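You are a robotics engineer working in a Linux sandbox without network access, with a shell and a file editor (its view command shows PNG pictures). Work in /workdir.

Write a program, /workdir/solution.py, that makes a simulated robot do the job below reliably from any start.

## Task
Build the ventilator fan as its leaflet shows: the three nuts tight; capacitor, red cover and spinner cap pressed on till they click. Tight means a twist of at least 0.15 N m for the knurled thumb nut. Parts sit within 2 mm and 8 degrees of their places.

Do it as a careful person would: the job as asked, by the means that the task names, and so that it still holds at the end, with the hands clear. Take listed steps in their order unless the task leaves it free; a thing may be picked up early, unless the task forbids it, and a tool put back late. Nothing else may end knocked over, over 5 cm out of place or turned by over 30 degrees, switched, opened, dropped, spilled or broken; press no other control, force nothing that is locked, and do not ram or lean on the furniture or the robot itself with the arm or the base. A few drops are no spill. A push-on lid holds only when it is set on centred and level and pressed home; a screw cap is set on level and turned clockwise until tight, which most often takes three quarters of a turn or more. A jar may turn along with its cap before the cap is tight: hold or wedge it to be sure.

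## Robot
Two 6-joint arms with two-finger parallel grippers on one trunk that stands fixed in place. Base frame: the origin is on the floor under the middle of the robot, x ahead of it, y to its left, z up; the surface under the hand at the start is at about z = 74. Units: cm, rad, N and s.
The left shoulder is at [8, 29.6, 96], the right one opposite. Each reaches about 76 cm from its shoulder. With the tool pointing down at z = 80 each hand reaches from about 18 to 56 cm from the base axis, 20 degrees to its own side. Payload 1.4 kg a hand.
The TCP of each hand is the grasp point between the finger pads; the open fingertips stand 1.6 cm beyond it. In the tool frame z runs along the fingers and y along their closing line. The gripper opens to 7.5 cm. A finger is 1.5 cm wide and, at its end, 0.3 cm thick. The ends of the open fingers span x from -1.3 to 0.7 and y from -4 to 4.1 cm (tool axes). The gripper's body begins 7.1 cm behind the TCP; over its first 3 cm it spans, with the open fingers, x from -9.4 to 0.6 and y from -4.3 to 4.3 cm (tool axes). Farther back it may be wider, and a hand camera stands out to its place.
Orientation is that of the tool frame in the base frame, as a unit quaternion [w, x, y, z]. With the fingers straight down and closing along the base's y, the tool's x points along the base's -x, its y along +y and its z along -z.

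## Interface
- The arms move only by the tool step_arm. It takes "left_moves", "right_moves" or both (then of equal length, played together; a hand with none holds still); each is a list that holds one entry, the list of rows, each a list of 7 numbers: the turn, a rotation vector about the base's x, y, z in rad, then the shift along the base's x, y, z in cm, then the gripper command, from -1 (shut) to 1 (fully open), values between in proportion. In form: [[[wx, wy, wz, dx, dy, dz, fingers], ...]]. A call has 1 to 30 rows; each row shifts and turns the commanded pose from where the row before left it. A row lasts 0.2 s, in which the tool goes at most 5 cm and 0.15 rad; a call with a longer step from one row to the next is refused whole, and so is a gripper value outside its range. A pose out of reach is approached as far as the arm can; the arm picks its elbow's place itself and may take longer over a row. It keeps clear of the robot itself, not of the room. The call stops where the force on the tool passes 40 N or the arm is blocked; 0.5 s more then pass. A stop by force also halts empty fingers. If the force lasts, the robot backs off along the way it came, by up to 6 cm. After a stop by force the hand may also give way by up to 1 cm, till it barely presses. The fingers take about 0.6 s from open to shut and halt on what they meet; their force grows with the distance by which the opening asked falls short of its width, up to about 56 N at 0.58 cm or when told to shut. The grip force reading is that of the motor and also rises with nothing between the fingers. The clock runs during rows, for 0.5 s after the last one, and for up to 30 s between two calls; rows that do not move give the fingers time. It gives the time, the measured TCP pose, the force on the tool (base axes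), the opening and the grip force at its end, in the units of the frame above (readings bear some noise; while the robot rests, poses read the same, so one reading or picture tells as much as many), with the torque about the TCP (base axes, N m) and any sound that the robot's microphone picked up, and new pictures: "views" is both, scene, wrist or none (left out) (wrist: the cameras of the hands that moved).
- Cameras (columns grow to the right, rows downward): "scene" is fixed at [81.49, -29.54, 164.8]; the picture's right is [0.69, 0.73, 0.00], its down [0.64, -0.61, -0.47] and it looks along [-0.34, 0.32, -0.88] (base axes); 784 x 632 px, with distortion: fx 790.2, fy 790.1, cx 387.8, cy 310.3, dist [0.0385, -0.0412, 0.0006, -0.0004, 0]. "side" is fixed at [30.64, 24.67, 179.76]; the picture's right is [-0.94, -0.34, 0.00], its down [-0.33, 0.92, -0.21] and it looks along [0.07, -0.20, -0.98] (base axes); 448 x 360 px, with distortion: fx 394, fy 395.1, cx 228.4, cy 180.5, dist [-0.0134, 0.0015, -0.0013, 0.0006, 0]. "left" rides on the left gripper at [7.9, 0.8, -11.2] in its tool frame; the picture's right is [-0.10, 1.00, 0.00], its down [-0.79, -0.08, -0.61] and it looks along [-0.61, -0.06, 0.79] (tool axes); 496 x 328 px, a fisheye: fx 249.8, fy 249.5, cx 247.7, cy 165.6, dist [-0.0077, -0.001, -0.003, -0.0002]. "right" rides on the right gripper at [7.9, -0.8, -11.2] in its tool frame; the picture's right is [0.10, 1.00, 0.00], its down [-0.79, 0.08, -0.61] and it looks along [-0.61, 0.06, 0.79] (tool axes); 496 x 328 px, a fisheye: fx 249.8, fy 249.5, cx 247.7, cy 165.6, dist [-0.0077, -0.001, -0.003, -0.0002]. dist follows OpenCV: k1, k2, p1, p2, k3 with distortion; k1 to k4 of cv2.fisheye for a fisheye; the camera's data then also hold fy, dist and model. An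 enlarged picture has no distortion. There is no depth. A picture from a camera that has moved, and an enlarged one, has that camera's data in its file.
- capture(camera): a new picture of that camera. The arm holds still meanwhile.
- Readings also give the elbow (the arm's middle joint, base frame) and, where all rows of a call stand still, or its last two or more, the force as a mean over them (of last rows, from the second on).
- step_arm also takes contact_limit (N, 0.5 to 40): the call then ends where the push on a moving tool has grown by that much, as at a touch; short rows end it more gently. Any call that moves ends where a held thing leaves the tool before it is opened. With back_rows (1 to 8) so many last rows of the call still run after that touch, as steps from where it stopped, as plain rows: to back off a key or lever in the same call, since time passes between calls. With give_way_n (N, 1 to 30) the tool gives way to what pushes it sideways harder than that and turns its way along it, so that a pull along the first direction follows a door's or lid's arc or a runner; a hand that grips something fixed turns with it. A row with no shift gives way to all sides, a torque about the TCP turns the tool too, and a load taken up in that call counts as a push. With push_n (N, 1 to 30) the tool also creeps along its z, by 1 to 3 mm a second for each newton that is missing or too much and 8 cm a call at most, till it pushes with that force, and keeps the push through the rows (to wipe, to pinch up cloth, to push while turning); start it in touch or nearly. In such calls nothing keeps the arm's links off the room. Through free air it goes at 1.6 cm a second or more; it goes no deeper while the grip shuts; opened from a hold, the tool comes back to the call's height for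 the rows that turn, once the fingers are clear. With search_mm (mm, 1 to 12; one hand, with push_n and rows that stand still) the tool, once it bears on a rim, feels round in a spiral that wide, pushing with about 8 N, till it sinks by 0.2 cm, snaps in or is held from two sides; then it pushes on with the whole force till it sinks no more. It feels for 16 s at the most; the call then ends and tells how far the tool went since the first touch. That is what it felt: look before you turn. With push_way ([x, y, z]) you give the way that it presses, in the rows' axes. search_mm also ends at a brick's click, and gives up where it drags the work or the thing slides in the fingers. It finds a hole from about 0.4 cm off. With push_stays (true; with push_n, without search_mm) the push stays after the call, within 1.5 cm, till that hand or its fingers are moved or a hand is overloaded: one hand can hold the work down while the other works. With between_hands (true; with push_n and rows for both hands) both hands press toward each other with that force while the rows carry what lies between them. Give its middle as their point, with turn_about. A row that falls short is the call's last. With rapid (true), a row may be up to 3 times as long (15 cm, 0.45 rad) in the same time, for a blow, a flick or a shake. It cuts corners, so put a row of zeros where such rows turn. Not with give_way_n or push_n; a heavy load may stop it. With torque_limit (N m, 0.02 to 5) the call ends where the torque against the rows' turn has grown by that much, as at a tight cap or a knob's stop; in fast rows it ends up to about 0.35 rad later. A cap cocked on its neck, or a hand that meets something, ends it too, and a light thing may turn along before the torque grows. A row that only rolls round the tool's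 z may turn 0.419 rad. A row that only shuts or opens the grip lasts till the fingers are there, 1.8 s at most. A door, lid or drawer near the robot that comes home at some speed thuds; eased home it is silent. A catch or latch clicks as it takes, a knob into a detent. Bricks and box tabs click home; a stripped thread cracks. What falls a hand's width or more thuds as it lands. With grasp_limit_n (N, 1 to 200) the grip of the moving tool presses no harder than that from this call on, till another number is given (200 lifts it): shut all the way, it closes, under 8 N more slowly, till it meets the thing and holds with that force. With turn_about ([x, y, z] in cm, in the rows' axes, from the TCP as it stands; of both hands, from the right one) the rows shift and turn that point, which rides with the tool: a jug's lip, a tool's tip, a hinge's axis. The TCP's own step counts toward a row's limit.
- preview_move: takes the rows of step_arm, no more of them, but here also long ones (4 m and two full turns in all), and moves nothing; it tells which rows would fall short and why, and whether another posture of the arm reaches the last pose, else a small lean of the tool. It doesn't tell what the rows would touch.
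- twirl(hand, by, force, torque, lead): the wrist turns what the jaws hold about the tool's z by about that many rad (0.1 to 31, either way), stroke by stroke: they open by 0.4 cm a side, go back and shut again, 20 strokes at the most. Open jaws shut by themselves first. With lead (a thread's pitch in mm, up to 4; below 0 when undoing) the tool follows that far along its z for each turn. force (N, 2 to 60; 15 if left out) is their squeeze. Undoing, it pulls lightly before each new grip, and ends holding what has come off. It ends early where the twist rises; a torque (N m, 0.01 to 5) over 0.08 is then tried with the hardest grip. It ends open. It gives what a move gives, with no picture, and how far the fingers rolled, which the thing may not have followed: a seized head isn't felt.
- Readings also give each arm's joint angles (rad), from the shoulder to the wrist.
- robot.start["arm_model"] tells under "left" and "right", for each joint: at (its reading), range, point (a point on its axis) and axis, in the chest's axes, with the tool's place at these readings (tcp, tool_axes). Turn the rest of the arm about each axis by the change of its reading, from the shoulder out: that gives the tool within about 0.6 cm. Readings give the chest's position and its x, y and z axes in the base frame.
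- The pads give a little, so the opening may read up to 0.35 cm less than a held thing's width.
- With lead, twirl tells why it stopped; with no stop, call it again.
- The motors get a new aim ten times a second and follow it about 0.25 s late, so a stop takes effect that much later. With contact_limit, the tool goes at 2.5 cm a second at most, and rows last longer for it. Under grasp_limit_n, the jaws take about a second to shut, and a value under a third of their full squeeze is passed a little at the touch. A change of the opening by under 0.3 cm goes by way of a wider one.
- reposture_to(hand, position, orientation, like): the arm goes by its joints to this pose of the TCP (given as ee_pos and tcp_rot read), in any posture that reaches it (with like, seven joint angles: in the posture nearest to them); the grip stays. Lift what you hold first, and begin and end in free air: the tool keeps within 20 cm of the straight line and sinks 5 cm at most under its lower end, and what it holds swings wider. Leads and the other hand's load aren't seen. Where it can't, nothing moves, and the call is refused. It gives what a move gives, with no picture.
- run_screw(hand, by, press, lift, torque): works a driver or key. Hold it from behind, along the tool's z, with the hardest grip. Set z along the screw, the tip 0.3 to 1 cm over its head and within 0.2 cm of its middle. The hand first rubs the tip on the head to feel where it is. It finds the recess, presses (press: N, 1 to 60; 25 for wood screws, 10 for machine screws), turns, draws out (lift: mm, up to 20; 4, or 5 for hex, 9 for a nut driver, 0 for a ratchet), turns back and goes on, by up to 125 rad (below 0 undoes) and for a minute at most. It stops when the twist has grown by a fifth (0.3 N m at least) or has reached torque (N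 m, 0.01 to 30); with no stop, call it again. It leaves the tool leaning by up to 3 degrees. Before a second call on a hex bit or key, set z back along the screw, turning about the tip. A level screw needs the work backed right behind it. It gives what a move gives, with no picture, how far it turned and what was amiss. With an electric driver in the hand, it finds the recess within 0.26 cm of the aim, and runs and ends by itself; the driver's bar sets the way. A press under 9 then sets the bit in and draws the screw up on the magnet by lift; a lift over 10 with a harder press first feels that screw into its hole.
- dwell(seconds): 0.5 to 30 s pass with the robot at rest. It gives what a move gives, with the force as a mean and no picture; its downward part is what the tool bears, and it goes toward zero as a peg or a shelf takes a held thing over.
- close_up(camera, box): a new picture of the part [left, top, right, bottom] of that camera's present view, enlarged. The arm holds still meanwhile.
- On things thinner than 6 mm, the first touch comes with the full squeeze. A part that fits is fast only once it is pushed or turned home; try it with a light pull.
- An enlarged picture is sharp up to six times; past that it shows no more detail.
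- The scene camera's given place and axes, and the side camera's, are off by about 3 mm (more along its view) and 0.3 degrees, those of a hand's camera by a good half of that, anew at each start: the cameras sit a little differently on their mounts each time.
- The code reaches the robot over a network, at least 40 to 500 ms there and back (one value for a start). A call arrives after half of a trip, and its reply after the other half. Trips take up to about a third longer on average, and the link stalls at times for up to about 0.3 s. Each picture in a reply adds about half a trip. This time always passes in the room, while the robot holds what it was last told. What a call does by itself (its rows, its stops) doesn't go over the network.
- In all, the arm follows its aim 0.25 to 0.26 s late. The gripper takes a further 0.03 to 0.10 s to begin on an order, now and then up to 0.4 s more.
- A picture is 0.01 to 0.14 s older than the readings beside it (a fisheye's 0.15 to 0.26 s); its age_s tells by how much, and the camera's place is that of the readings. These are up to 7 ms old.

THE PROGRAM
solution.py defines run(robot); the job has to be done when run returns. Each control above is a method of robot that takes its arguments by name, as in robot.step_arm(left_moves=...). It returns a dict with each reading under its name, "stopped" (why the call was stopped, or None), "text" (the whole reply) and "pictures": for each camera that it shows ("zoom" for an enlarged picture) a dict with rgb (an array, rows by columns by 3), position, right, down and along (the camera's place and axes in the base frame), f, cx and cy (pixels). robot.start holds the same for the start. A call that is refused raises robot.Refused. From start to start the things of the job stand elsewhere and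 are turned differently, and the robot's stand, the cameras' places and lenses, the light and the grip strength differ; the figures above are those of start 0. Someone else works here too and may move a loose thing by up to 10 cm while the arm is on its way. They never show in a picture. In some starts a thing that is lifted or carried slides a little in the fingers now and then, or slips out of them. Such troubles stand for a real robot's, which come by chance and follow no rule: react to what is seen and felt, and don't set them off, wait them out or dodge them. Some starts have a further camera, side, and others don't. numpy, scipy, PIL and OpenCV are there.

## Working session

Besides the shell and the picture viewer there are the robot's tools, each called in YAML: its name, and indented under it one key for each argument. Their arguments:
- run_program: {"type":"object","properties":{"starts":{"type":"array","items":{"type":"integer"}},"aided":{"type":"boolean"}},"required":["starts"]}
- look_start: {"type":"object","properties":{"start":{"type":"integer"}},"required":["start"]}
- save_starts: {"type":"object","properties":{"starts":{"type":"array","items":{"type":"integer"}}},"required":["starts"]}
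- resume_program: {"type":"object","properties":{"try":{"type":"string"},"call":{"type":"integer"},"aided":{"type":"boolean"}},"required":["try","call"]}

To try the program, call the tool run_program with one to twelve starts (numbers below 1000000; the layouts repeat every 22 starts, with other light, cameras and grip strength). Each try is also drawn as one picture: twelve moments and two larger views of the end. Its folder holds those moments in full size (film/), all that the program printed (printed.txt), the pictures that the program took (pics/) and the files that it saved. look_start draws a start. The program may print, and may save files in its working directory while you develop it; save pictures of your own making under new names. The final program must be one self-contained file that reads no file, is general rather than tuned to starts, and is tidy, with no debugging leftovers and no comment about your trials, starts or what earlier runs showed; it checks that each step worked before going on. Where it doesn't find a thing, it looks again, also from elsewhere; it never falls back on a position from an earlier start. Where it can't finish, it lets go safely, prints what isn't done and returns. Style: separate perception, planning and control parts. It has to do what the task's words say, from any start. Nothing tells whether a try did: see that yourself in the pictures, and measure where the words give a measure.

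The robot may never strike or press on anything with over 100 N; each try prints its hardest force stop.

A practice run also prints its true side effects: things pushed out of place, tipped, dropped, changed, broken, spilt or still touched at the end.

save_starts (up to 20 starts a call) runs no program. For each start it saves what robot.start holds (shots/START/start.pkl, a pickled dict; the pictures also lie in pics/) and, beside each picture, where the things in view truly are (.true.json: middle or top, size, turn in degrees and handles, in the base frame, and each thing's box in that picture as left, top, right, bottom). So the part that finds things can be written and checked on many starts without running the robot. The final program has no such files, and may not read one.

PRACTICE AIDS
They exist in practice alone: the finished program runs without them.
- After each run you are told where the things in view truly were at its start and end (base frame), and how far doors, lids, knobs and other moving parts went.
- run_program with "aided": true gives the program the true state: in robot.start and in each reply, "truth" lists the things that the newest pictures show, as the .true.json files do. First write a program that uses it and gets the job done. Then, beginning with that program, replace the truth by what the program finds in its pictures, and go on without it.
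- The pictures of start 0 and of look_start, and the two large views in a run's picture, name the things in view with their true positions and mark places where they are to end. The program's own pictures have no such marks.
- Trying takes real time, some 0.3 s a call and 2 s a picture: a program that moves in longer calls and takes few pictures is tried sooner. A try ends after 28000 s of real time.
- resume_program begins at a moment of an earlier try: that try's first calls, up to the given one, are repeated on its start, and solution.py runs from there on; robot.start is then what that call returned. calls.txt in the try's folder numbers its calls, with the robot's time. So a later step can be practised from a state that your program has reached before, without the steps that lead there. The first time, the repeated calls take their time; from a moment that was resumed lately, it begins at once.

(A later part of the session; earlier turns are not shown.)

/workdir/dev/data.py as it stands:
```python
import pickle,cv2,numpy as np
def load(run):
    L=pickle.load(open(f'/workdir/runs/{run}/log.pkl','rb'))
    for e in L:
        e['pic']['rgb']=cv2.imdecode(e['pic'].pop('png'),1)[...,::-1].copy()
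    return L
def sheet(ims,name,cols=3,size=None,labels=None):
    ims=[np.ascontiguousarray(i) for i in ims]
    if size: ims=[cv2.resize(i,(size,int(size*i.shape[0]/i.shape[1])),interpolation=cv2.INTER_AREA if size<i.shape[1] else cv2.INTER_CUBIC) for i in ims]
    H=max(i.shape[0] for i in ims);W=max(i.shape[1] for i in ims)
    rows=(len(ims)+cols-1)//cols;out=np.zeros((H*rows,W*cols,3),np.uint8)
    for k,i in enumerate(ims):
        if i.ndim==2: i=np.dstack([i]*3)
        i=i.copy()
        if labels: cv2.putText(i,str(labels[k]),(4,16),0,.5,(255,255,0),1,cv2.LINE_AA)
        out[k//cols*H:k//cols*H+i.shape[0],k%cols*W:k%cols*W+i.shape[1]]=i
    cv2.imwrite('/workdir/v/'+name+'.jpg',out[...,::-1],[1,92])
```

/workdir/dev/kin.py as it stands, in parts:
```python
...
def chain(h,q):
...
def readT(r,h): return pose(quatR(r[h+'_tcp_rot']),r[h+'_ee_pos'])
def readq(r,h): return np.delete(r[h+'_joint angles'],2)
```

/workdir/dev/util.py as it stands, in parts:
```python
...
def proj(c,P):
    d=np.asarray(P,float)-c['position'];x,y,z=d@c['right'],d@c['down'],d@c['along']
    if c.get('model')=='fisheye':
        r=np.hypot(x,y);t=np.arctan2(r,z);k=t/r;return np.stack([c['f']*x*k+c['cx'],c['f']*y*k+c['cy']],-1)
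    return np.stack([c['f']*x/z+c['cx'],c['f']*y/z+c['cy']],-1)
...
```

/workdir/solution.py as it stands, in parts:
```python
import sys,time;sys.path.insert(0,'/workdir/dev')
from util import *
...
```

View /workdir/v/a.jpg

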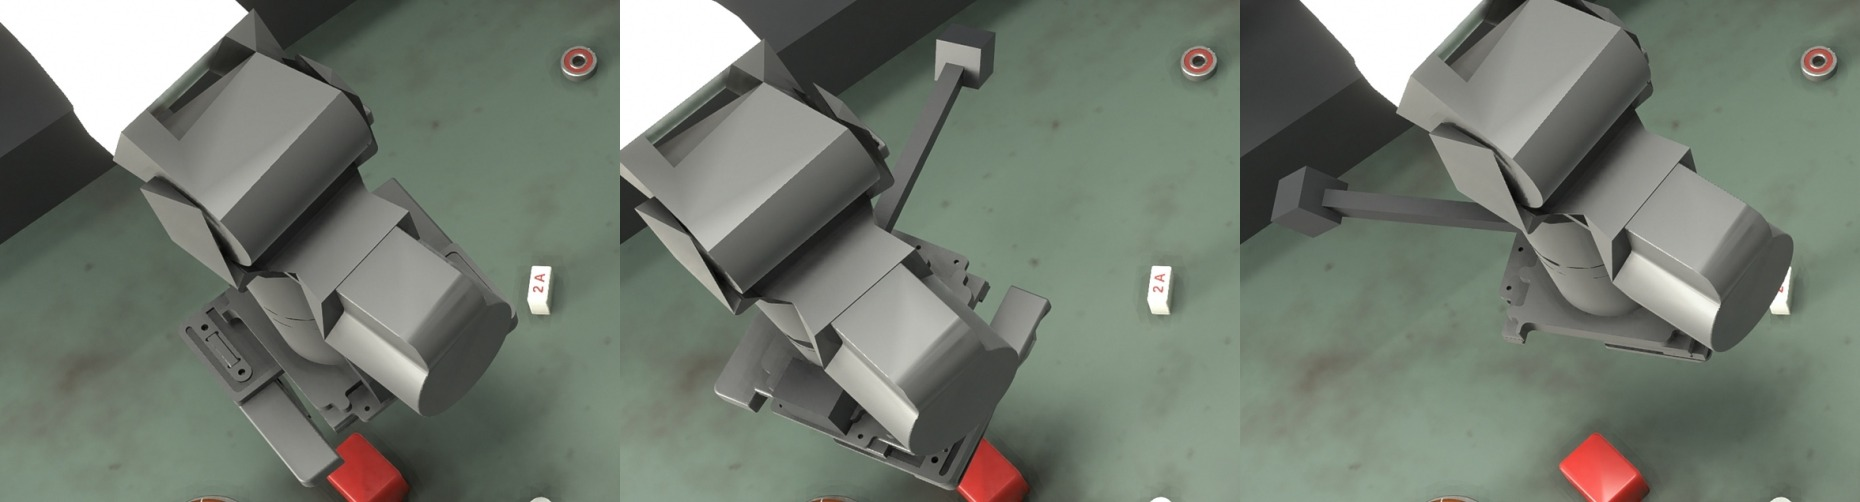

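View /workdir/v/b.jpg

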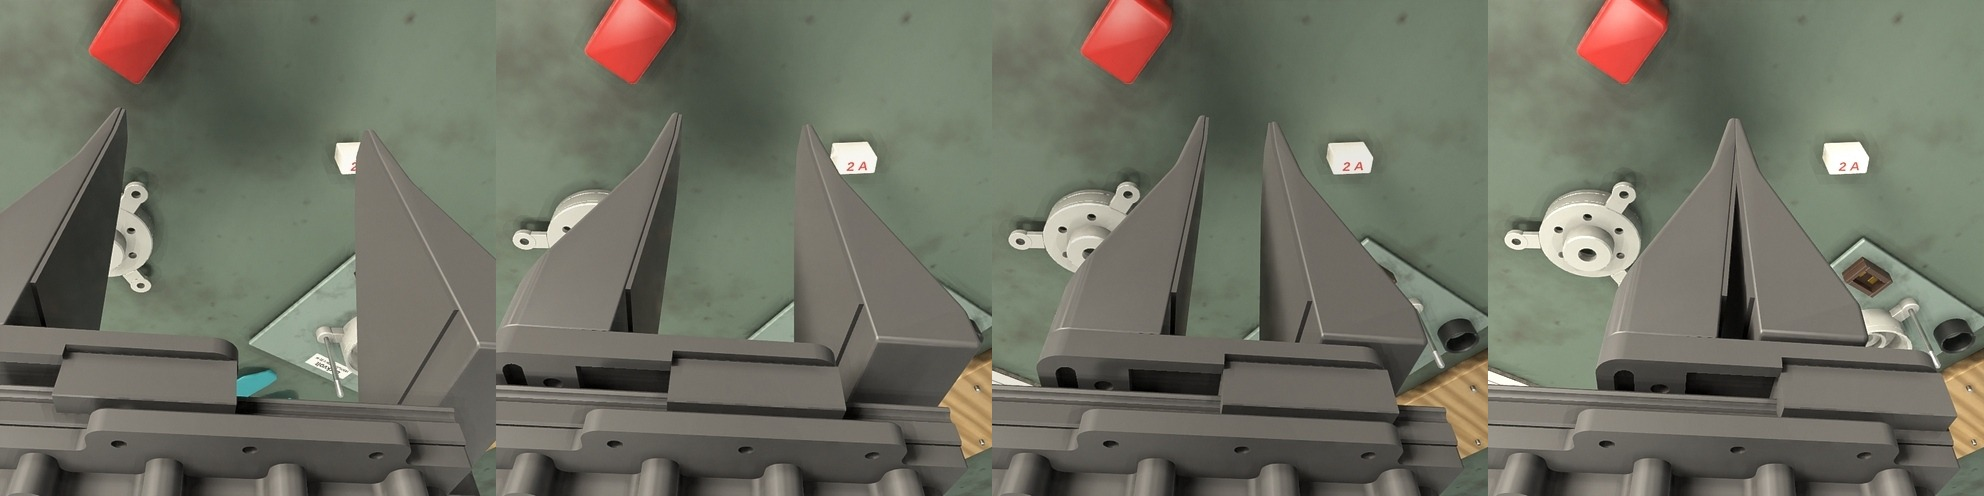

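```bash
mkdir -p /workdir/src && cd /workdir/src && cat > a_geometry.py <<'EOF'
"""Builds the ventilator fan that the leaflet shows.

Units are cm, rad, N and s. A pose is a 4 x 4 matrix. The file has four parts: models of the
robot and the things, perception, planning, and control.
"""
import itertools

import cv2
import numpy as np
from scipy.spatial import ConvexHull
from scipy.spatial.transform import Rotation

cv2.setNumThreads(1)

# ======================================================================================
# Geometry
# ======================================================================================

TABLE = 74.0
EX, EY, EZ = np.eye(3)


def rot(vector):
    return cv2.Rodrigues(np.asarray(vector, float))[0]


def rotvec(matrix):
    return Rotation.from_matrix(matrix[:3, :3]).as_rotvec()


def pose(turn=None, place=(0, 0, 0)):
    result = np.eye(4)
    if turn is not None:
        result[:3, :3] = turn
    result[:3, 3] = place
    return result


def upright(x, y, z, yaw=0.0):
    return pose(rot([0, 0, yaw]), (x, y, z))


def inverse(at):
    return pose(at[:3, :3].T, -at[:3, :3].T @ at[:3, 3])


def carry(at, points):
    return np.asarray(points, float) @ at[:3, :3].T + at[:3, 3]


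def shifted(at, shift):
    return pose(at[:3, :3], at[:3, 3] + shift)


def turned(at, vector, about):
    turn = rot(vector)
    return pose(turn @ at[:3, :3], about + turn @ (at[:3, 3] - about))


def norm(vector):
    return np.linalg.norm(vector, axis=-1)


def unit(vector):
    vector = np.asarray(vector, float)
    return vector / np.maximum(norm(vector), 1e-12)[..., None]


def wrap(angle, period=2 * np.pi):
    return (angle + period / 2) % period - period / 2


def yaw_of(at):
    return np.arctan2(at[1, 0] - at[0, 1], at[0, 0] + at[1, 1])


def swing(start, end):
    """The least turn that takes one unit vector to another, as a rotation vector."""
    axis = np.cross(start, end)
    return unit(axis) * np.arctan2(norm(axis), start @ end)


def angle_between(first, second):
    return np.arctan2(norm(np.cross(first, second)), first @ second)


EOF
cat > b_solids.py <<'EOF'
# ======================================================================================
# Solids: they give the edges that a camera sees, ray hits and distances
# ======================================================================================

class Lathe:
    """A solid of revolution about a vertical axis. The profile (r, z) runs anticlockwise."""

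    def __init__(self, profile, colour, x=0.0, y=0.0, smooth=(), blind=(), weight=1.0):
        self.profile = np.array(profile, float)
        self.colours = [colour] * len(profile) if isinstance(colour, str) else list(colour)
        self.origin = np.array([x, y, 0.0])
        self.smooth, self.blind, self.weight = set(smooth), set(blind), weight
        self.steps = np.roll(self.profile, -1, 0) - self.profile
        self.normals = unit(self.steps[:, ::-1] * [1, -1])
        (self.bore, self.low), (self.radius, self.high) = self.profile.min(0), self.profile.max(0)
        self.middle = self.origin + EZ * (self.low + self.high) / 2
        self.reach = np.hypot(self.radius, (self.high - self.low) / 2)

    def edges(self, eye, spacing):
        eye = eye - self.origin
        for k, (r, z) in enumerate(self.profile):
            if r < 0.05 or k in self.blind:
                continue
            angles = np.linspace(0, 2 * np.pi, max(10, int(2 * np.pi * r / spacing)), endpoint=False)
            out = np.stack([np.cos(angles), np.sin(angles), 0 * angles], 1)
            points = out * r + EZ * z
            sight = eye - points
            before, after = (((out * n[0] + EZ * n[1]) * sight).sum(1) > 0
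                             for n in (self.normals[k - 1], self.normals[k]))
            weights = np.where(before != after, 1.0, 0.0 if k in self.smooth else 0.5 * before)
            yield points + self.origin, np.cross(EZ, out), weights * self.weight
        across, bearing = np.hypot(*eye[:2]), np.arctan2(eye[1], eye[0])
        for (r, z), step, normal in zip(self.profile, self.steps, self.normals):
            if normal[0] < 0.3:
                continue
            cosine = (normal[0] * r + normal[1] * (z - eye[2])) / (normal[0] * max(across, 1e-6))
            count = int(norm(step) / spacing + 0.5)
            if abs(cosine) >= 1 or not count:
                continue
            along = (np.arange(count)[:, None] + 0.5) / count
            for angle in (bearing + np.arccos(cosine), bearing - np.arccos(cosine)):
                out = np.array([np.cos(angle), np.sin(angle), 0])
                way = out * step[0] + EZ * step[1]
                yield (self.origin + out * r + EZ * z + along * way, np.tile(unit(way), (count, 1)),
                       np.full(count, self.weight))

    def cast(self, eye, rays):
        """Distance along each unit ray to its first hit, and the index of the face hit."""
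        eye = eye - self.origin
        (r, z), (dr, dz) = self.profile.T, self.steps.T
        flat = np.abs(dz) < 1e-6
        slope = dr / np.where(flat, 1, dz)
        base, rise = r + slope * (eye[2] - z), rays[:, 2:]
        square, mixed = (rays[:, :2] ** 2).sum(1)[:, None], (rays[:, :2] @ eye[:2])[:, None]
        a, b, c = square - (slope * rise) ** 2, mixed - base * slope * rise, eye[:2] @ eye[:2] - base ** 2
        with np.errstate(all="ignore"):
            root = np.sqrt(b * b - a * c)
            best = np.full(a.shape, np.inf)
            for t in ((-b - root) / a, (-b + root) / a):
                part = (eye[2] + t * rise - z) / dz
                best = np.where(~flat & (t > 0) & (part >= 0) & (part <= 1) & (t < best), t, best)
            t = (z - eye[2]) / rise
            part = (np.sqrt(square * t * t + 2 * mixed * t + eye[:2] @ eye[:2]) - r) / dr
            best = np.where(flat & (t > 0) & (part >= 0) & (part <= 1), t, best)
        return best.min(1), best.argmin(1)

    def distance(self, points):
        points = points - self.origin
        r = np.hypot(points[..., 0], points[..., 1])
        across = np.maximum(r - self.radius, self.bore - r) if self.bore > 1.0 else r - self.radius
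        along = np.maximum(self.low - points[..., 2], points[..., 2] - self.high)
        return np.where((across > 0) & (along > 0), np.hypot(across, along), np.maximum(across, along))

    def outline(self):
        angles = np.linspace(0, 2 * np.pi, 16, endpoint=False)
        ring = np.stack([np.cos(angles), np.sin(angles), 0 * angles], 1)
        return np.vstack([self.origin + ring * r + EZ * z for r, z in self.profile])


class Hull:
    """A convex solid given by its corners. It hides and blocks, but shows no edges."""

    def __init__(self, corners, colour="dark"):
        self.corners = np.array(corners, float)
        self.planes = np.unique(ConvexHull(self.corners).equations.round(6), axis=0)
        self.colours = [colour] * len(self.planes)
        self.middle = (self.corners.min(0) + self.corners.max(0)) / 2
        self.reach = norm(self.corners - self.middle).max()

    def edges(self, eye, spacing):
        return []

    def cast(self, eye, rays):
        rate = rays @ self.planes[:, :3].T
        with np.errstate(all="ignore"):
            t = -(self.planes[:, :3] @ eye + self.planes[:, 3]) / np.where(rate == 0, 1e-12, rate)
        entries = np.where(rate < 0, t, -np.inf)
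        entry, leave = entries.max(1), np.where(rate >= 0, t, np.inf).min(1)
        return np.where((entry < leave) & (entry > 0), entry, np.inf), entries.argmax(1)

    def distance(self, points):
        return (points @ self.planes[:, :3].T + self.planes[:, 3]).max(-1)

    def outline(self):
        return self.corners


class Box(Hull):
    """A box with rounded edges."""

    def __init__(self, size, middle, colour="dark", yaw=0.0, bevel=0.0, weight=1.0):
        self.half, self.at = np.array(size) / 2.0, upright(*middle, yaw)
        self.bevel, self.weight = bevel, weight
        signs = np.array(list(itertools.product((-1, 1), repeat=3)))
        super().__init__(carry(self.at, signs * (self.half - 0.6 * bevel)), colour)

    def edges(self, eye, spacing):
        eye, core, axes = carry(inverse(self.at), eye), self.half - self.bevel, np.eye(3)
        for k, first, second in itertools.product(range(3), (-1, 1), (-1, 1)):
            faces = axes[(k + 1) % 3] * first, axes[(k + 2) % 3] * second
            corner = (faces[0] + faces[1]) * core
            seen = [face @ (eye - corner) > self.bevel for face in faces]
            count = int(2 * core[k] / spacing + 0.5)
            if not any(seen) or not count or not self.weight:
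                continue
            out = unit(faces[0] + faces[1])
            if not all(seen):
                side = unit(np.cross(axes[k], eye - corner))
                out = side * np.sign(side @ out)
            along = (2 * np.arange(count)[:, None] + 1) / count - 1
            points = corner + out * self.bevel + along * core[k] * axes[k]
            yield (carry(self.at, points), np.tile(self.at[:3, k], (count, 1)),
                   np.full(count, self.weight * (0.4 if all(seen) else 1.0)))

    def distance(self, points):
        over = np.abs((points - self.at[:3, 3]) @ self.at[:3, :3]) - self.half
        return norm(np.maximum(over, 0)) + np.minimum(over.max(-1), 0)


class Body:
    """Solids at a pose."""

    def __init__(self, solids, at=None):
        self.solids, self.at = solids, np.eye(4) if at is None else at

    def cast(self, eye, rays):
        """Distance along each unit ray to its first hit, and the colour there."""
        eye, rays = carry(inverse(self.at), eye), rays @ self.at[:3, :3]
        nearest, colours = np.full(len(rays), np.inf), np.full(len(rays), "", object)
        for solid in self.solids:
            away = solid.middle - eye
            near = np.flatnonzero(away @ away - (rays @ away) ** 2 < solid.reach ** 2)
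            if len(near):
                t, face = solid.cast(eye, rays[near])
                first = t < nearest[near]
                nearest[near[first]] = t[first]
                colours[near[first]] = np.array(solid.colours, object)[face[first]]
        return nearest, colours

    def distance(self, points):
        points = (points - self.at[:3, 3]) @ self.at[:3, :3]
        return np.min([solid.distance(points) for solid in self.solids], 0)

    def outline(self):
        return carry(self.at, np.vstack([solid.outline() for solid in self.solids]))


EOF
cat > e_fitting.py <<'EOF'
# ======================================================================================
# Perception: pictures, and models fitted to their edges
# ======================================================================================

class View:
    """An undistorted picture and the pose of its camera (x right, y down, z along the view)."""

    def __init__(self, picture, at=None):
        self.rgb, self.f = picture["rgb"], picture["f"]
        self.centre = np.array([picture["cx"], picture["cy"]])
        self.size = np.array(self.rgb.shape[1::-1])
        self.at = camera_pose(picture) if at is None else at
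        self.tensors = {}

    @property
    def eye(self):
        return self.at[:3, 3]

    def project(self, points):
        local = (np.asarray(points, float) - self.eye) @ self.at[:3, :3]
        return self.f * local[..., :2] / np.maximum(local[..., 2:], 1e-3) + self.centre

    def rays(self, pixels):
        flat = (np.asarray(pixels, float) - self.centre) / self.f
        return unit(flat @ self.at[:3, :2].T + self.at[:3, 2])

    def at_height(self, pixels, z):
        rays = self.rays(pixels)
        return self.eye + rays * ((z - self.eye[2]) / rays[..., 2:])

    def shows(self, pixels, margin=3):
        return ((pixels >= margin) & (pixels < self.size - 1 - margin)).all(-1)

    def scale(self, point):
        """Pixels for each cm at a point."""
        return self.f / max((point - self.eye) @ self.at[:3, 2], 1.0)

    def tensor(self, blur):
        """The structure tensor of the colour gradients, as shares of the brightness."""
        if blur not in self.tensors:
            image = np.log(cv2.GaussianBlur(self.rgb.astype(np.float32), (0, 0), blur) + 24)
            grey = image.mean(2, keepdims=True)
            image = grey + 1.8 * (image - grey)
            gx, gy = (cv2.Sobel(image, cv2.CV_32F, *d, scale=blur / 8) for d in ((1, 0), (0, 1)))
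            self.tensors[blur] = np.dstack([(gx * gx).mean(2), (gx * gy).mean(2), (gy * gy).mean(2)])
        return self.tensors[blur]

    def edge_strength(self, pixels, normals, blur):
        """The step in colour across the normals; pixels has one row of places for each normal."""
        pixels = pixels.astype(np.float32)
        xx, xy, yy = np.moveaxis(cv2.remap(self.tensor(blur), pixels[..., 0], pixels[..., 1],
                                           cv2.INTER_LINEAR), -1, 0)
        nx, ny = normals[:, :1], normals[:, 1:]
        across = xx * nx * nx + 2 * xy * nx * ny + yy * ny * ny
        return np.sqrt(np.maximum(across - 4 * (xx + yy - across), 0))


def camera_pose(picture):
    axes = np.column_stack([picture["right"], picture["down"], picture["along"]])
    return pose(Rotation.from_matrix(axes).as_matrix(), picture["position"])


class Edges:
    """Points on the edges of a body that one view shows, in the body's own frame."""

    def __init__(self, view, body, others=(), pitch=6.0):
        self.view = view
        spacing = pitch / view.scale(body.at[:3, 3])
        eye = carry(inverse(body.at), view.eye)
        found = [edge for solid in body.solids for edge in solid.edges(eye, spacing)]
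        points, tangents, weights = (np.concatenate(column) for column in zip(*found))
        keep = weights > 0
        points, tangents, weights = points[keep], tangents[keep], weights[keep]
        world = carry(body.at, points)
        rays, lengths = unit(world - view.eye), norm(world - view.eye)
        keep = body.cast(view.eye, rays)[0] > lengths - 0.12
        whole = weights[keep].sum()
        keep &= view.shows(view.project(world))
        for other in others:
            keep[keep] = other.cast(view.eye, rays[keep])[0] > lengths[keep] - 0.12
        self.points, self.tangents, self.weights = points[keep], tangents[keep], weights[keep]
        self.share = self.weights.sum() / max(whole, 1e-9)

    def in_picture(self, at):
        world = carry(at, self.points)
        pixels = self.view.project(world)
        along = unit(self.view.project(world + 0.01 * self.tangents @ at[:3, :3].T) - pixels)
        return world, pixels, along[:, ::-1] * [1, -1]

    def match(self, at, reach):
        """For each point the offset to the likeliest edge along its normal, and that edge's worth."""
        world, pixels, normals = self.in_picture(at)
        blur = 0.9 if reach < 5 else 1.6
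        stride = max(0.5, reach / 8)
        offsets = np.arange(-int(2 * reach / stride) - 1, int(2 * reach / stride) + 2) * stride
        strength = self.view.edge_strength(pixels[:, None] + offsets[:, None] * normals[:, None], normals, blur)
        before, here, after = strength[:, :-2], strength[:, 1:-1], strength[:, 2:]
        worth = here / (here + 0.035) * ((here >= before) & (here > after))
        best = (worth * np.exp(-0.5 * (offsets[1:-1] / reach) ** 2)).argmax(1)
        pick = np.arange(len(best)), best
        bend = np.minimum(before[pick] - 2 * here[pick] + after[pick], -1e-9)
        fraction = np.clip(0.5 * (before[pick] - after[pick]) / bend, -0.5, 0.5)
        return world, normals, offsets[1:-1][best] + stride * fraction, worth[pick]

    def score(self, at, tolerance=1.5):
        """From 0 to 1: how well the picture bears the edges out."""
        if not len(self.points):
            return 0.0
        _, _, offsets, worth = self.match(at, tolerance)
        return float((self.weights * worth * np.exp(-0.5 * (offsets / tolerance) ** 2)).sum() / self.weights.sum())

    def best_shifts(self, at, reach, count=1):
        """The shifts in the picture, up to reach pixels, at which the edges fit best."""
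        _, pixels, normals = self.in_picture(at)
        some = slice(None, None, max(1, len(pixels) // 160))
        pixels, normals, weights = pixels[some], normals[some], self.weights[some]
        steps = np.arange(-int(reach / 3), int(reach / 3) + 1) * 3.0
        shifts = np.stack(np.meshgrid(steps, steps), -1).reshape(-1, 2)
        strength = self.view.edge_strength(pixels[:, None] + shifts, normals, 1.6)
        scores = weights @ (strength / (strength + 0.035)) / weights.sum()
        found = []
        for _ in range(count):
            best = scores.argmax()
            found.append((scores[best], shifts[best]))
            scores[norm(shifts - shifts[best]) < 8] = -1
        return found


class Fit:
    def __init__(self, at, score, share, spread):
        self.at, self.score, self.share, self.spread = at, score, share, spread


def fit_pose(views, body, slack, others=(), reach=8.0, prior=None, axes=None, pivot=None):
    """Moves a body till its edges lie on those of the pictures.

    slack gives how far it is likely to be from the prior pose: three shifts and three turns about
    the pivot, along the given axes.
    """
    at = body.at
    prior = at if prior is None else prior
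    axes = np.eye(3) if axes is None else axes
    pivot = np.zeros(3) if pivot is None else pivot
    frame = np.kron(np.eye(2), axes)
    stiffness = frame @ np.diag(1 / np.square(slack)) @ frame.T
    system = stiffness
    reaches = [r for r in reach * 0.7 ** np.arange(12) if r > 1.6] + [1.5, 1.5]
    for step, radius in enumerate(reaches):
        if step in (0, len(reaches) // 2):
            edges = [Edges(view, Body(body.solids, at), others) for view in views]
            edges = [e for e in edges if len(e.points) > 5]
            if not edges:
                return Fit(at, 0.0, 0.0, np.linalg.inv(stiffness))
        about = carry(at, pivot)
        rows, offsets, weights = [], [], []
        for e in edges:
            world, normals, offset, worth = e.match(at, radius)
            local = (world - e.view.eye) @ e.view.at[:3, :3]
            depth = local[:, 2:]
            slope = np.hstack([normals, -(normals * local[:, :2]).sum(1, keepdims=True) / depth])
            slope = slope * e.view.f / depth @ e.view.at[:3, :3].T
            rows.append(np.hstack([slope, np.cross(world - about, slope)]))
            offsets.append(offset)
            weights.append(e.weights * worth ** 2)
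        rows, offsets, weights = np.vstack(rows), np.concatenate(offsets), np.concatenate(weights)
        away = np.concatenate([about - carry(prior, pivot), rotvec(at[:3, :3] @ prior[:3, :3].T)])
        move = np.zeros(6)
        for _ in range(4):
            trust = weights / (1 + ((offsets - rows @ move) / (0.6 * radius)) ** 2) ** 2 / (2 + radius ** 2)
            system = rows.T * trust @ rows + stiffness
            move = np.linalg.solve(system, rows.T @ (trust * offsets) - stiffness @ away)
        at = shifted(turned(at, move[3:], about), move[:3])
    total = sum(e.weights.sum() for e in edges)
    score = sum(e.score(at) * e.weights.sum() for e in edges) / total
    return Fit(at, score, max(e.share for e in edges), np.linalg.inv(system))


EOF
cd /workdir; cat > dev/meas.py <<'EOF'
import sys;sys.path.insert(0,'/workdir/dev')
for f in ('a_geometry','b_solids','e_fitting'): exec(open(f'/workdir/src/{f}.py').read())
from data import *
np.set_printoptions(precision=3,suppress=True,linewidth=160)
def draw(view,bodies,others=(),crop=True,up=2):
    im=cv2.resize(view.rgb,None,fx=up,fy=up,interpolation=cv2.INTER_CUBIC);allp=[]
    for b in bodies:
        e=Edges(view,b,others);_,px,_=e.in_picture(b.at);allp.append(px)
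        for p,w in zip(px,e.weights): cv2.circle(im,tuple(np.round(((p+.5)*up-.5)*16).astype(int)),14,(0,255,0) if w>.6 else (255,0,255),-1,cv2.LINE_AA,4)
    if crop:
        px=np.vstack(allp);c=(px.min(0)+px.max(0))/2*up;h=((px.max(0)-px.min(0)).max()/2+15)*up
        im=cv2.getRectSubPix(im,(int(2*h),int(2*h)),tuple(c))
    return im
def locate(view,body,slack,reach=90,others=(),n=3):
    e=Edges(view,body,others);best=None;c=carry(body.at,e.points.mean(0))
    for s,sh in e.best_shifts(body.at,reach,n):
        at=turned(body.at,swing(unit(c-view.eye),view.rays(view.project(c)+sh)),view.eye)
        f=fit_pose([view],Body(body.solids,at),slack,others,reach=12)
        if best is None or f.score>best.score: best=f
    return best
def bundle(make,p0,obs,free,iters=(3,2.5,2,1.5,1.5,1.5),psig=.1):
    """obs: list of [view, at, slack, prior]"""
    p=dict(p0)
    for rad in iters:
        S=make(p);n=len(free);A=np.eye(n)/psig**2;b=-np.array([p[k]-p0[k] for k in free])/psig**2
        DS=[make({**p,k:p[k]+1e-4}) for k in free]
        for o in obs:
            v,at,slack,prior=o[:4];oth=o[4] if len(o)>4 else ()
            at=o[1]=fit_pose([v],Body(S,at),slack,oth,reach=rad,prior=prior).at
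            e=Edges(v,Body(S,at),oth);eye=carry(inverse(at),v.eye);sp=6/v.scale(at[:3,3])
            allp=lambda S_:np.concatenate([x[0] for s in S_ for x in s.edges(eye,sp)])
            P=allp(S)
            from scipy.spatial import cKDTree
            idx=cKDTree(P).query(e.points)[1]
            world,nr,off,worth=e.match(at,rad)
            loc=(world-v.eye)@v.at[:3,:3];d=loc[:,2:]
            sl=np.hstack([nr,-(nr*loc[:,:2]).sum(1,keepdims=True)/d])*v.f/d@v.at[:3,:3].T
            Jp=np.hstack([sl,np.cross(world-at[:3,3],sl)]);Jd=np.zeros((len(idx),n))
            for j,D in enumerate(DS):
                Q=allp(D)
                if Q.shape==P.shape:
                    dq=(Q-P)[idx]/1e-4;dq[norm(dq)>30]=0;Jd[:,j]=((dq@at[:3,:3].T)*sl).sum(1)
            w=e.weights*worth**2/(1+(off/(.6*rad))**2)**2/(2+rad**2)
            H=Jp.T*w@Jp+np.diag(1/np.square(slack));C=Jd.T*w@Jp
            A+=Jd.T*w@Jd-C@np.linalg.solve(H,C.T);b+=Jd.T@(w*off)
        dx=np.linalg.solve(A,b)
        for k,x in zip(free,dx): p[k]+=x
    sd=np.sqrt(np.diag(np.linalg.inv(A)))
    print(' '.join('%s=%.3f(%d)'%(k,p[k],s*1000) for k,s in zip(free,sd)))
    return p
EOF
cat > /tmp/m1.py <<'EOF'
exec(open('/workdir/dev/meas.py').read())
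import json
def make(p):
    globals().update(p)
    S=[Box((17,15,pt),(0,0,pt/2),'plate',bevel=pb),
       Lathe([(hb,pt),(hr,pt),(hr,hz),(hi+hc,hz),(hi,hz-hc),(hi,hl),(hj,hl),(hj,hf),(sr,hf),(sr,sz),(si+sc,sz),(si,sz-sc),(si,sf),(hb,sf)],'grey',hx,hy),
       Lathe([(ci,pt),(cr,pt),(cr,cz),(ci+cc,cz),(ci,cz-cc)],'black',cx,cy),
       Box((fw,fd,fz-pt),(fx,fy,(fz+pt)/2),'brown',bevel=.03),
       Box((lw,ld,.01),(lx,ly,pt+.005),'white')]
    for a in np.radians([-90,30,150]):
        x,y=hx+R*np.cos(a),hy+R*np.sin(a)
        S+=[Lathe([(0,pt),(er,pt),(er,ez),(0,ez)],'grey',x,y),Lathe([(0,ez),(tr,ez),(tr,6.6-tc),(tr-tc,6.6),(0,6.6)],'grey',x,y)]
    return S
p0=dict(pt=.4,pb=.05,hb=.55,hr=3.33,hz=2.5,hi=3.03,hc=.08,hl=2.0,hj=2.8,hf=.8,sr=1.52,sz=1.4,si=1.23,sc=.08,sf=.8,hx=0,hy=0,ci=1.28,cr=1.52,cz=1.8,cc=.08,cx=-6.3,cy=-4.8,fw=3.2,fd=2.0,fz=1.4,fx=5.8,fy=-5.4,lw=5,ld=1.6,lx=0,ly=5.8,R=4.9,er=.7,ez=1.2,tr=.24,tc=.1)
if __name__=='__main__':
  obs=[];ims=[]
  for st in (0,4,17):
    L=load(f'005_start{st}');t=[t for t in json.load(open(f'/workdir/shots/{st}/pics/000_scene.true.json'))['things'] if 'frame' in t['name']][0]
    at=upright(*t['centre'][:2],74,np.radians(t['yaw']))
    for e in L:
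        if e['tag']=='frame':
            v=View(e['pic']);f=locate(v,Body(make(p0),at),[1,1,.01,.003,.003,.05],40);print(st,e['cam'],f.score);ims.append(draw(v,[Body(make(p0),f.at)]))
  sheet(ims[:1]+ims[2:3],'a',2,size=900)
EOF
python3 /tmp/m1.py
```

```text
0 scene 0.4876651847140971
0 side 0.613339306117197
4 scene 0.516729926243982
4 side 0.6178688870380246
17 scene 0.4986911429776153
17 side 0.5879768488102837
```

View /workdir/v/a.jpg

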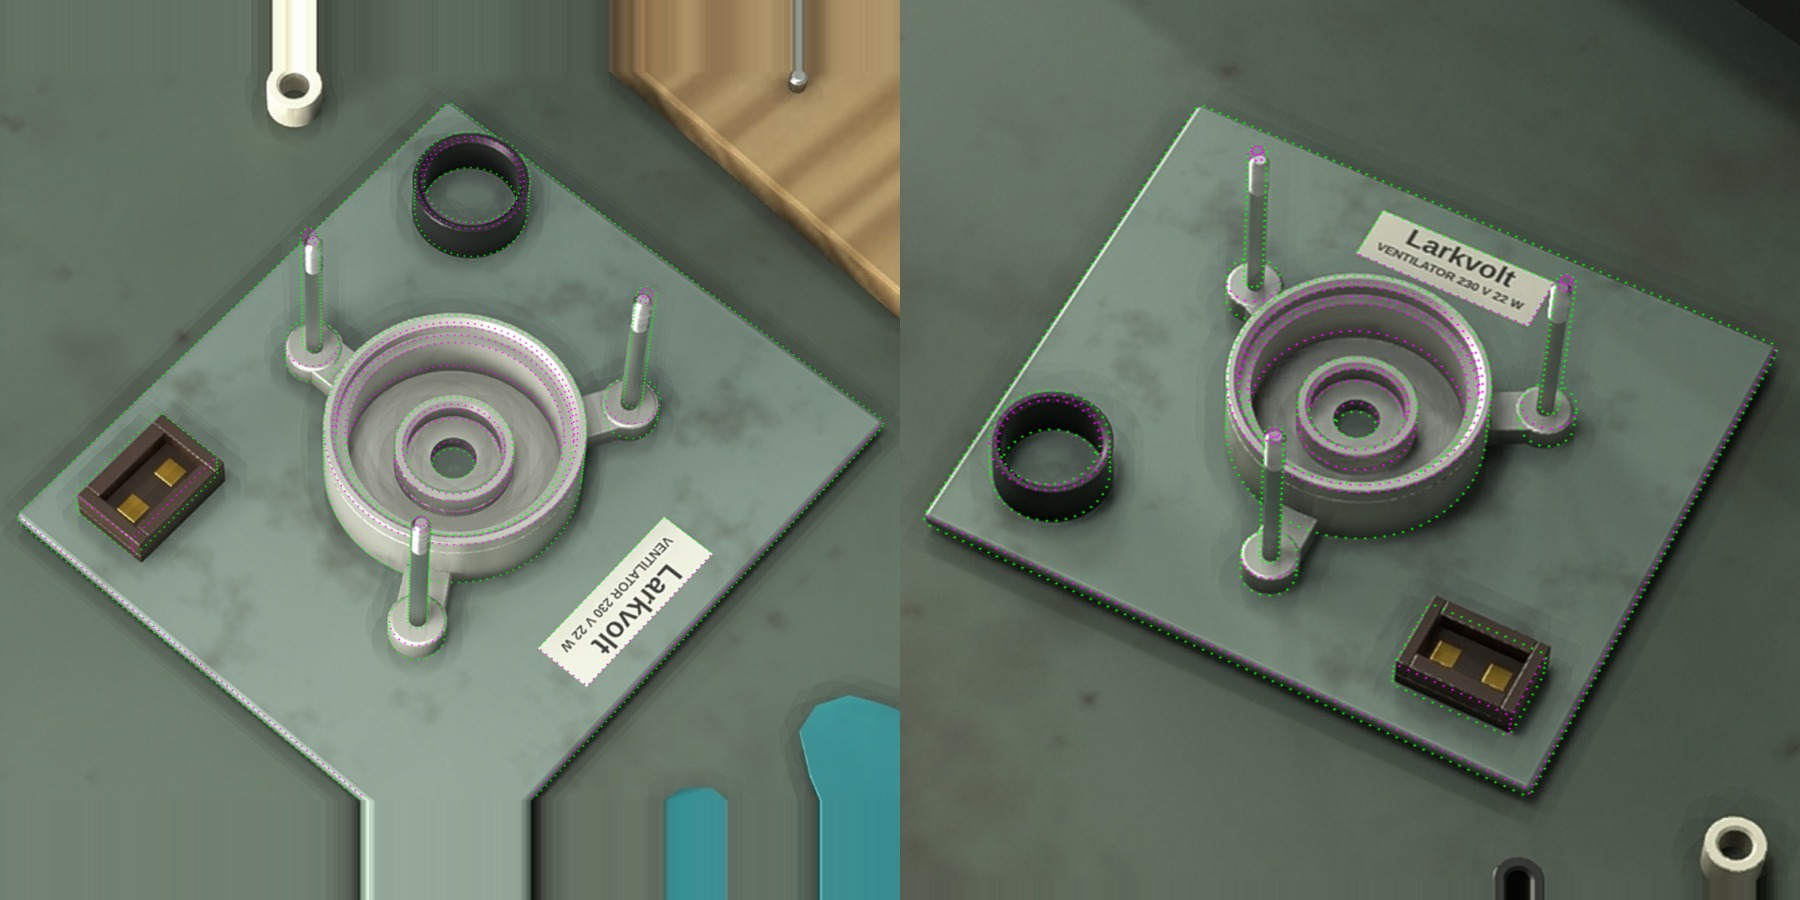

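```bash
cd /workdir; cat > /tmp/m2.py <<'EOF'
__name__='x'
exec(open('/tmp/m1.py').read())
import pickle
mk=make
def make(p): return mk(p)+[Box((p['pw'],p['pd'],.01),(p['fx'],p['fy'],p['fz']+.005),'brown')]
p0.update(pw=2.5,pd=1.3,fd=2.1,fz=1.4,fx=5.8,fy=-5.3,tr=.22)
obs=[];meta=[]
for st in (0,2,3,4,10,17):
    L=load(f'005_start{st}');t=[t for t in json.load(open(f'/workdir/shots/{st}/pics/000_scene.true.json'))['things'] if 'frame' in t['name']][0]
    at=upright(*t['centre'][:2],74,np.radians(t['yaw']))
    for e in L:
        if e['tag']=='frame':
            v=View(e['pic']);sl=[1,1,.3,.005,.005,.05];f=locate(v,Body(make(p0),at),sl,40);obs.append([v,f.at,sl,at]);meta.append((st,e,at))
        if e['tag']=='posez':
            v=View(e['pic']);sl=[1,1,1,.1,.1,.1];f=locate(v,Body(make(p0),at),sl,60,n=4);f=fit_pose([v],Body(make(p0),f.at),sl,reach=8);obs.append([v,f.at,sl,at]);meta.append((st,e,at));print('%.2f'%f.score,end=' ')
print()
good=[o for o in obs if Edges(o[0],Body(make(p0),o[1])).score(o[1])>.42];print(len(good),len(obs))
p=bundle(make,p0,good,[k for k in p0 if k!='pb'],iters=(5,4,3,2.5,2,1.5,1.5,1.5))
pickle.dump(p,open('/tmp/p.pkl','wb'))
out=[]
for o,(st,e,at) in zip(obs,meta):
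    f=fit_pose([o[0]],Body(make(p),o[1]),o[2],reach=6,prior=o[3]);out.append(dict(st=st,cam=e['cam'],read=e['read'],camat=o[0].at,fit=f.at,score=f.score,true=at,spread=f.spread))
pickle.dump(out,open('/workdir/dev/calib.pkl','wb'))
print(np.round([o['score'] for o in out],2))
sheet([draw(o[0],[Body(make(p),o[1])]) for o in (obs[0],obs[3])],'a',2,size=900)
EOF
time python3 /tmp/m2.py
```

```text
0.57 0.57 0.57 0.53 0.53 0.56 0.55 0.58 0.54 0.58 0.57 0.57 0.59 0.57 0.56 0.55 0.55 0.54 0.54 0.56 0.55 0.59 0.58 0.57 0.60 0.58 0.58 0.56 0.53 0.54 0.53 0.49 0.56 0.53 0.53 0.54 0.54 0.55 0.54 0.54 0.55 0.54 0.55 0.59 0.57 0.58 0.57 0.59 0.57 0.51 0.52 0.52 0.53 0.53 0.55 0.54 0.57 0.58 0.56 0.56 0.57 0.57 0.56 0.59 0.60 0.56 0.57 0.58 0.58 0.60 0.57 0.55 0.56 0.55 0.57 0.55 0.56 0.59 0.57 0.56 0.56 0.56 0.57 0.56 
96 96
pt=0.365(10) hb=0.579(5) hr=3.362(2) hz=2.478(10) hi=3.021(3) hc=0.018(5) hl=2.063(11) hj=2.751(3) hf=0.581(16) sr=1.550(4) sz=1.403(12) si=1.204(5) sc=0.056(9) sf=0.855(14) hx=-0.002(3) hy=-0.001(2) ci=1.287(4) cr=1.531(3) cz=1.731(12) cc=0.135(7) cx=-6.222(4) cy=-4.822(4) fw=3.185(9) fd=2.193(7) fz=1.316(10) fx=5.812(5) fy=-5.224(4) lw=5.042(11) ld=1.629(6) lx=-0.001(6) ly=5.830(3) R=4.814(2) er=0.750(3) ez=1.043(12) tr=0.211(2) tc=0.276(22) pw=2.469(13) pd=1.276(9)
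[0.62 0.65 0.63 0.65 0.64 0.6  0.59 0.61 0.63 0.63 0.61 0.64 0.63 0.62 0.62 0.62 0.61 0.63 0.61 0.62 0.6  0.6  0.6  0.6  0.62 0.65 0.63 0.63 0.64 0.63 0.65
 0.61 0.59 0.65 0.58 0.61 0.59 0.58 0.61 0.59 0.6  0.61 0.61 0.63 0.62 0.62 0.64 0.63 0.65 0.67 0.6  0.64 0.64 0.64 0.62 0.65 0.62 0.58 0.57 0.59 0.59 0.58
 0.61 0.61 0.62 0.67 0.61 0.64 0.61 0.62 0.62 0.62 0.62 0.65 0.65 0.61 0.63 0.64 0.64 0.65 0.61 0.62 0.62 0.63 0.61 0.61 0.63 0.62 0.6  0.64 0.64 0.62 0.62
 0.62 0.62 0.62]
real	2m31.229s
user	3m49.004s
sys	0m0.755s
```

View /workdir/v/a.jpg

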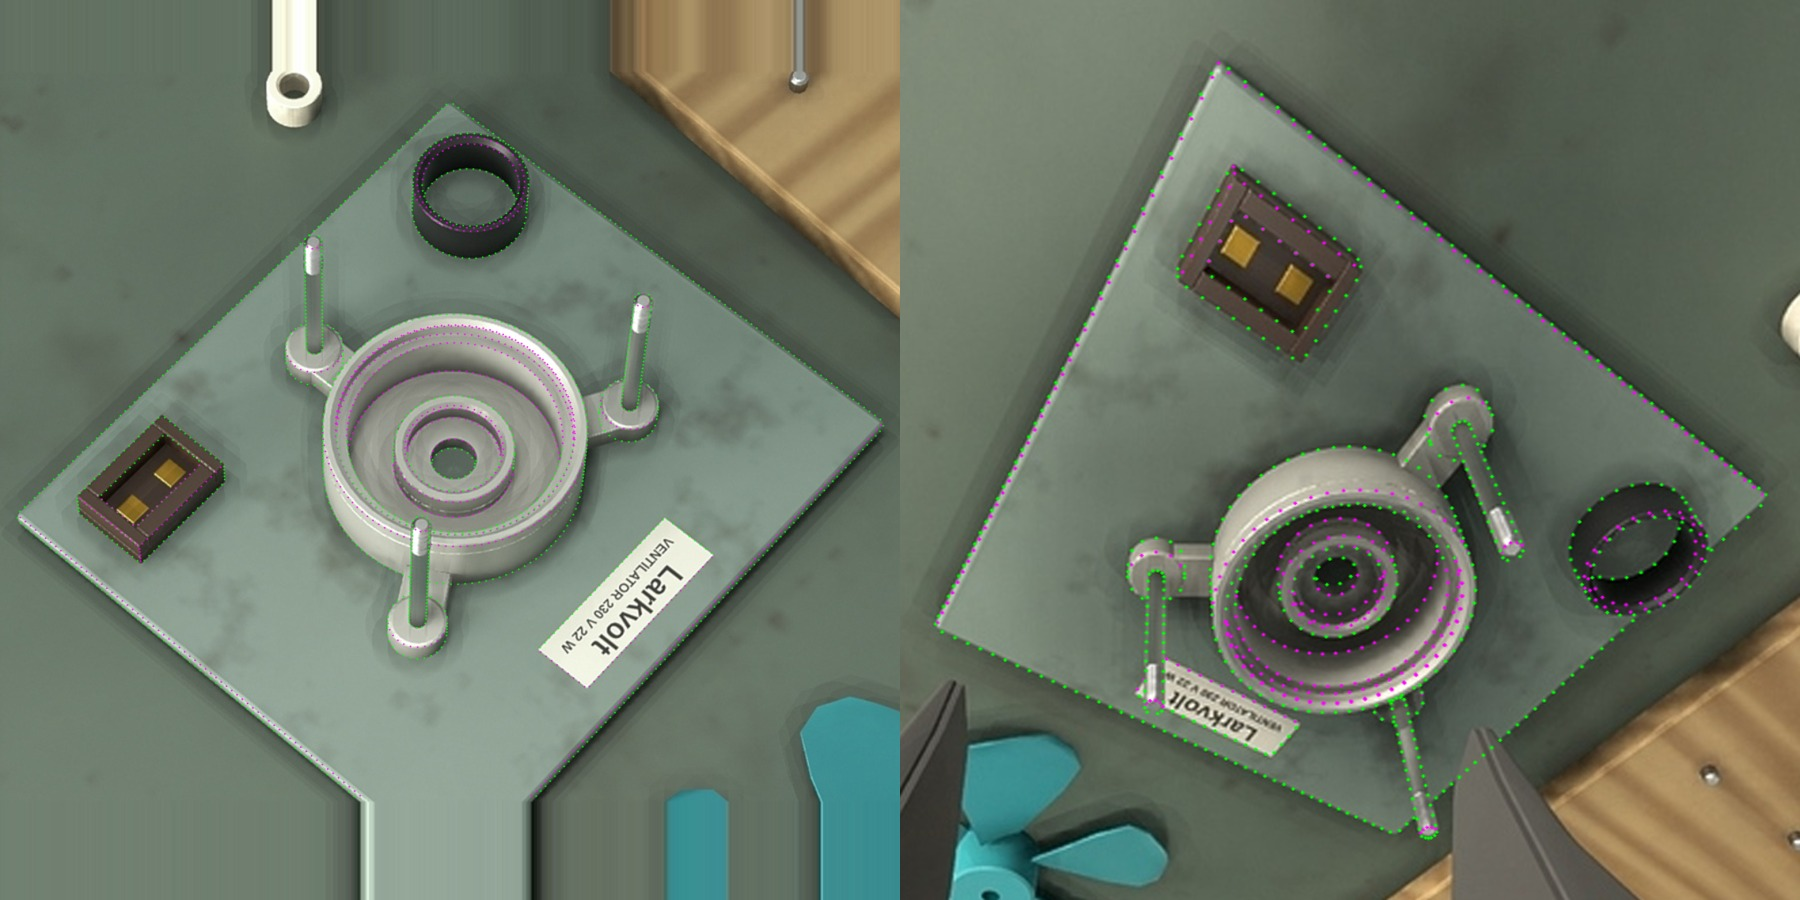

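```bash
cd /workdir; export OPENBLAS_NUM_THREADS=1; cat > /tmp/m3.py <<'EOF'
import pickle,sys;sys.path.insert(0,'/workdir/dev')
import kin
exec(open('/workdir/dev/meas.py').read())
from scipy.optimize import least_squares
C=pickle.load(open('/workdir/dev/calib.pkl','rb'))
D={}
for o in C:
    if o['cam'] in('scene','side'):
        print(o['st'],o['cam'],o['fit'][:3,3]-o['true'][:3,3],np.degrees(rotvec(o['fit']@inverse(o['true']))));continue
    h=o['cam'];Tr=kin.readT(o['read'],h);fs=[c for c in C if c['st']==o['st'] and c['cam'] in('scene','side')]
    F=upright(*o['true'][:3,3],np.mean([wrap(yaw_of(c['fit'])-yaw_of(o['true'])) for c in fs])+yaw_of(o['true']))
    camtrue=F@inverse(o['fit'])@o['camat'];Tt=camtrue@inverse(o['camat'])@Tr
    D.setdefault((o['st'],h),[]).append((kin.readq(o['read'],h),Tr,Tt))
for k in [(0,'right'),(0,'left'),(2,'right')]:
    print(k)
    for q,Tr,Tt in D[k]:
        J=np.zeros((6,6));T,pts,ax=kin.chain(k[1],q);J[:3]=np.cross(ax,T[:3,3]-pts).T;J[3:]=ax.T
        e=np.r_[Tt[:3,3]-Tr[:3,3],rotvec(Tt@inverse(Tr))]
        print(q.round(2),'dp',e[:3].round(2),'dw',np.degrees(e[3:]).round(1),'tool',np.degrees(Tr[:3,:3].T@e[3:]).round(1),'dq',np.degrees(np.linalg.solve(J,e)).round(1))
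pickle.dump(D,open('/workdir/dev/D.pkl','wb'))
EOF
python3 /tmp/m3.py
```

```text
0 scene [-0.432  0.552  0.04 ] [ 0.062  0.036 -0.113]
0 side [ 0.357 -0.155  0.112] [-0.099  0.016  0.031]
2 scene [-0.408  0.19  -0.007] [0.085 0.345 0.016]
2 side [0.257 0.212 0.286] [ 0.005 -0.037  0.272]
3 scene [-0.616  0.504  0.055] [-0.153  0.088  0.159]
3 side [ 0.067  0.402 -0.195] [-0.111  0.061  0.025]
4 scene [-0.556 -0.262  0.017] [-0.065 -0.263 -0.177]
4 side [-0.015  0.419 -0.058] [-0.114  0.007 -0.22 ]
10 scene [0.151 0.731 0.603] [ 0.105 -0.005 -0.096]
10 side [-0.02  0.33  0.02] [-0.131 -0.057 -0.09 ]
17 scene [0.076 0.122 0.202] [-0.031  0.069 -0.08 ]
17 side [0.684 0.075 0.115] [-0.051  0.025  0.127]
(0, 'right')
[ 0.69  0.71  1.15  0.92  1.52 -0.16] dp [ 0.15 -1.36 -0.94] dw [-1.1  4.6 -0.4] tool [-2.4  3.8  1.3] dq [-2.1  2.9 -3.5  4.9 -2.6 -0.9]
[0.64 1.03 0.61 1.24 1.58 0.08] dp [-0.06 -1.44 -0.92] dw [-0.4  4.5 -0.5] tool [-1.8  4.1  1. ] dq [-2.   3.6 -4.9  5.3 -2.7 -0.9]
[ 0.72  0.84  0.97  1.    1.56 -0.03] dp [ 0.28 -1.6  -0.99] dw [-1.1  4.5 -0.5] tool [-2.   4.1  1.2] dq [-2.3  3.  -3.7  4.9 -2.6 -1. ]
[ 0.69  0.77  1.13  1.03  1.35 -0.78] dp [ 0.14 -1.36 -0.78] dw [-1.2  4.6 -0.7] tool [-4.1  1.6  2.1] dq [-2.1  3.3 -4.2  5.5 -2.2 -0.9]
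[ 0.72  0.79  1.04  1.09  1.49 -0.34] dp [ 0.28 -1.56 -0.74] dw [-1.1  4.5 -0.9] tool [-3.1  3.1  1.7] dq [-2.4  2.9 -3.5  4.8 -2.4 -1. ]
[0.75 0.64 1.31 0.78 1.74 0.37] dp [ 0.37 -1.64 -1.2 ] dw [-1.1  4.6 -0.3] tool [-0.4  4.7  0.5] dq [-2.7  2.2 -2.   3.5 -3.1 -1.3]
[ 0.65  0.68  1.27  0.73  1.32 -0.48] dp [ 0.17 -1.32 -1.06] dw [-1.1  4.7 -0.2] tool [-3.4  2.7  2.1] dq [-2.1  3.1 -3.8  5.3 -2.6 -0.9]
(0, 'left')
[ 0.52  0.74  0.94  1.39  1.57 -0.01] dp [-0.2   0.29 -0.44] dw [ 1.8  0.3 -0.9] tool [-1.4  1.2  1.1] dq [ 0.4  0.4  0.5  0.3  1.4 -0.6]
[0.62 0.62 1.36 0.96 1.77 0.74] dp [-0.08  0.43 -0.55] dw [ 2.3  0.6 -0.8] tool [-2.1  0.3  1.4] dq [ 0.2  1.3 -0.9  1.3  1.4 -0.9]
[0.41 0.98 0.64 1.49 1.45 1.77] dp [-0.17  0.25 -0.56] dw [ 1.5  0.7 -1.3] tool [-1.2 -1.3  1.1] dq [ 0.1  1.9 -2.6  2.1  1.1 -1.2]
[ 0.52  0.43  1.5   0.89  1.45 -0.35] dp [-0.15  0.46 -0.59] dw [ 2.1  0.2 -0.6] tool [-0.9  1.8  0.9] dq [ 0.3  0.6  0.3  0.5  1.5 -0.9]
[0.56 0.49 1.5  0.88 1.57 0.01] dp [-0.13  0.44 -0.58] dw [ 2.   0.3 -0.7] tool [-1.3  1.3  1.1] dq [ 0.2  0.7  0.1  0.5  1.4 -0.8]
[0.42 0.94 0.78 1.46 1.42 1.33] dp [-0.14  0.25 -0.51] dw [ 1.4  0.3 -1.5] tool [-1.3 -1.   1.3] dq [ 0.2  1.1 -1.1  1.   1.2 -1.2]
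[0.49 0.74 1.   1.34 1.62 0.54] dp [-0.13  0.35 -0.42] dw [ 1.9  0.6 -0.9] tool [-1.9  0.5  1. ] dq [ 0.3  1.  -0.7  1.1  1.4 -0.7]
(2, 'right')
[0.43 0.85 0.87 1.43 1.57 1.38] dp [ 0.36 -0.52 -0.47] dw [ 0.2  0.9 -5.4] tool [0.6 0.8 5.4] dq [-1.1 -0.2  1.6 -0.7 -0.6  4.4]
[ 0.5   0.74  1.    1.14  1.47 -0.36] dp [-0.35 -0.58 -0.64] dw [ 1.1  2.5 -5.1] tool [-1.1  0.7  5.7] dq [-1.2 -0.   1.4 -0.2 -1.1  4.4]
[0.63 0.72 0.94 1.31 1.78 0.85] dp [ 0.08 -0.49 -0.69] dw [ 1.3  0.9 -5.1] tool [0.3 1.2 5.2] dq [-1.1 -0.8  2.9 -1.3 -0.9  4.2]
[0.63 0.93 0.79 1.39 1.62 1.04] dp [ 0.28 -0.54 -0.63] dw [ 0.   1.  -5.4] tool [0.7 0.9 5.4] dq [-1.1 -0.4  2.2 -0.9 -0.4  4.4]
[ 0.53  0.55  1.44  0.83  1.47 -0.29] dp [-0.38 -0.37 -0.61] dw [ 1.1  2.8 -4.7] tool [-1.   1.1  5.3] dq [-0.9  0.6  0.3  0.5 -1.   4.3]
[0.61 0.73 1.04 1.19 1.58 0.07] dp [-0.21 -0.47 -0.63] dw [ 0.8  1.8 -5.3] tool [-0.6  1.1  5.5] dq [-1.1 -0.1  1.6 -0.5 -0.9  4.4]
[0.46 0.84 0.95 1.33 1.61 1.15] dp [ 0.3  -0.42 -0.51] dw [ 0.6  0.7 -5.3] tool [0.3 0.9 5.3] dq [-1.1 -0.1  1.5 -0.8 -0.8  4.3]
```

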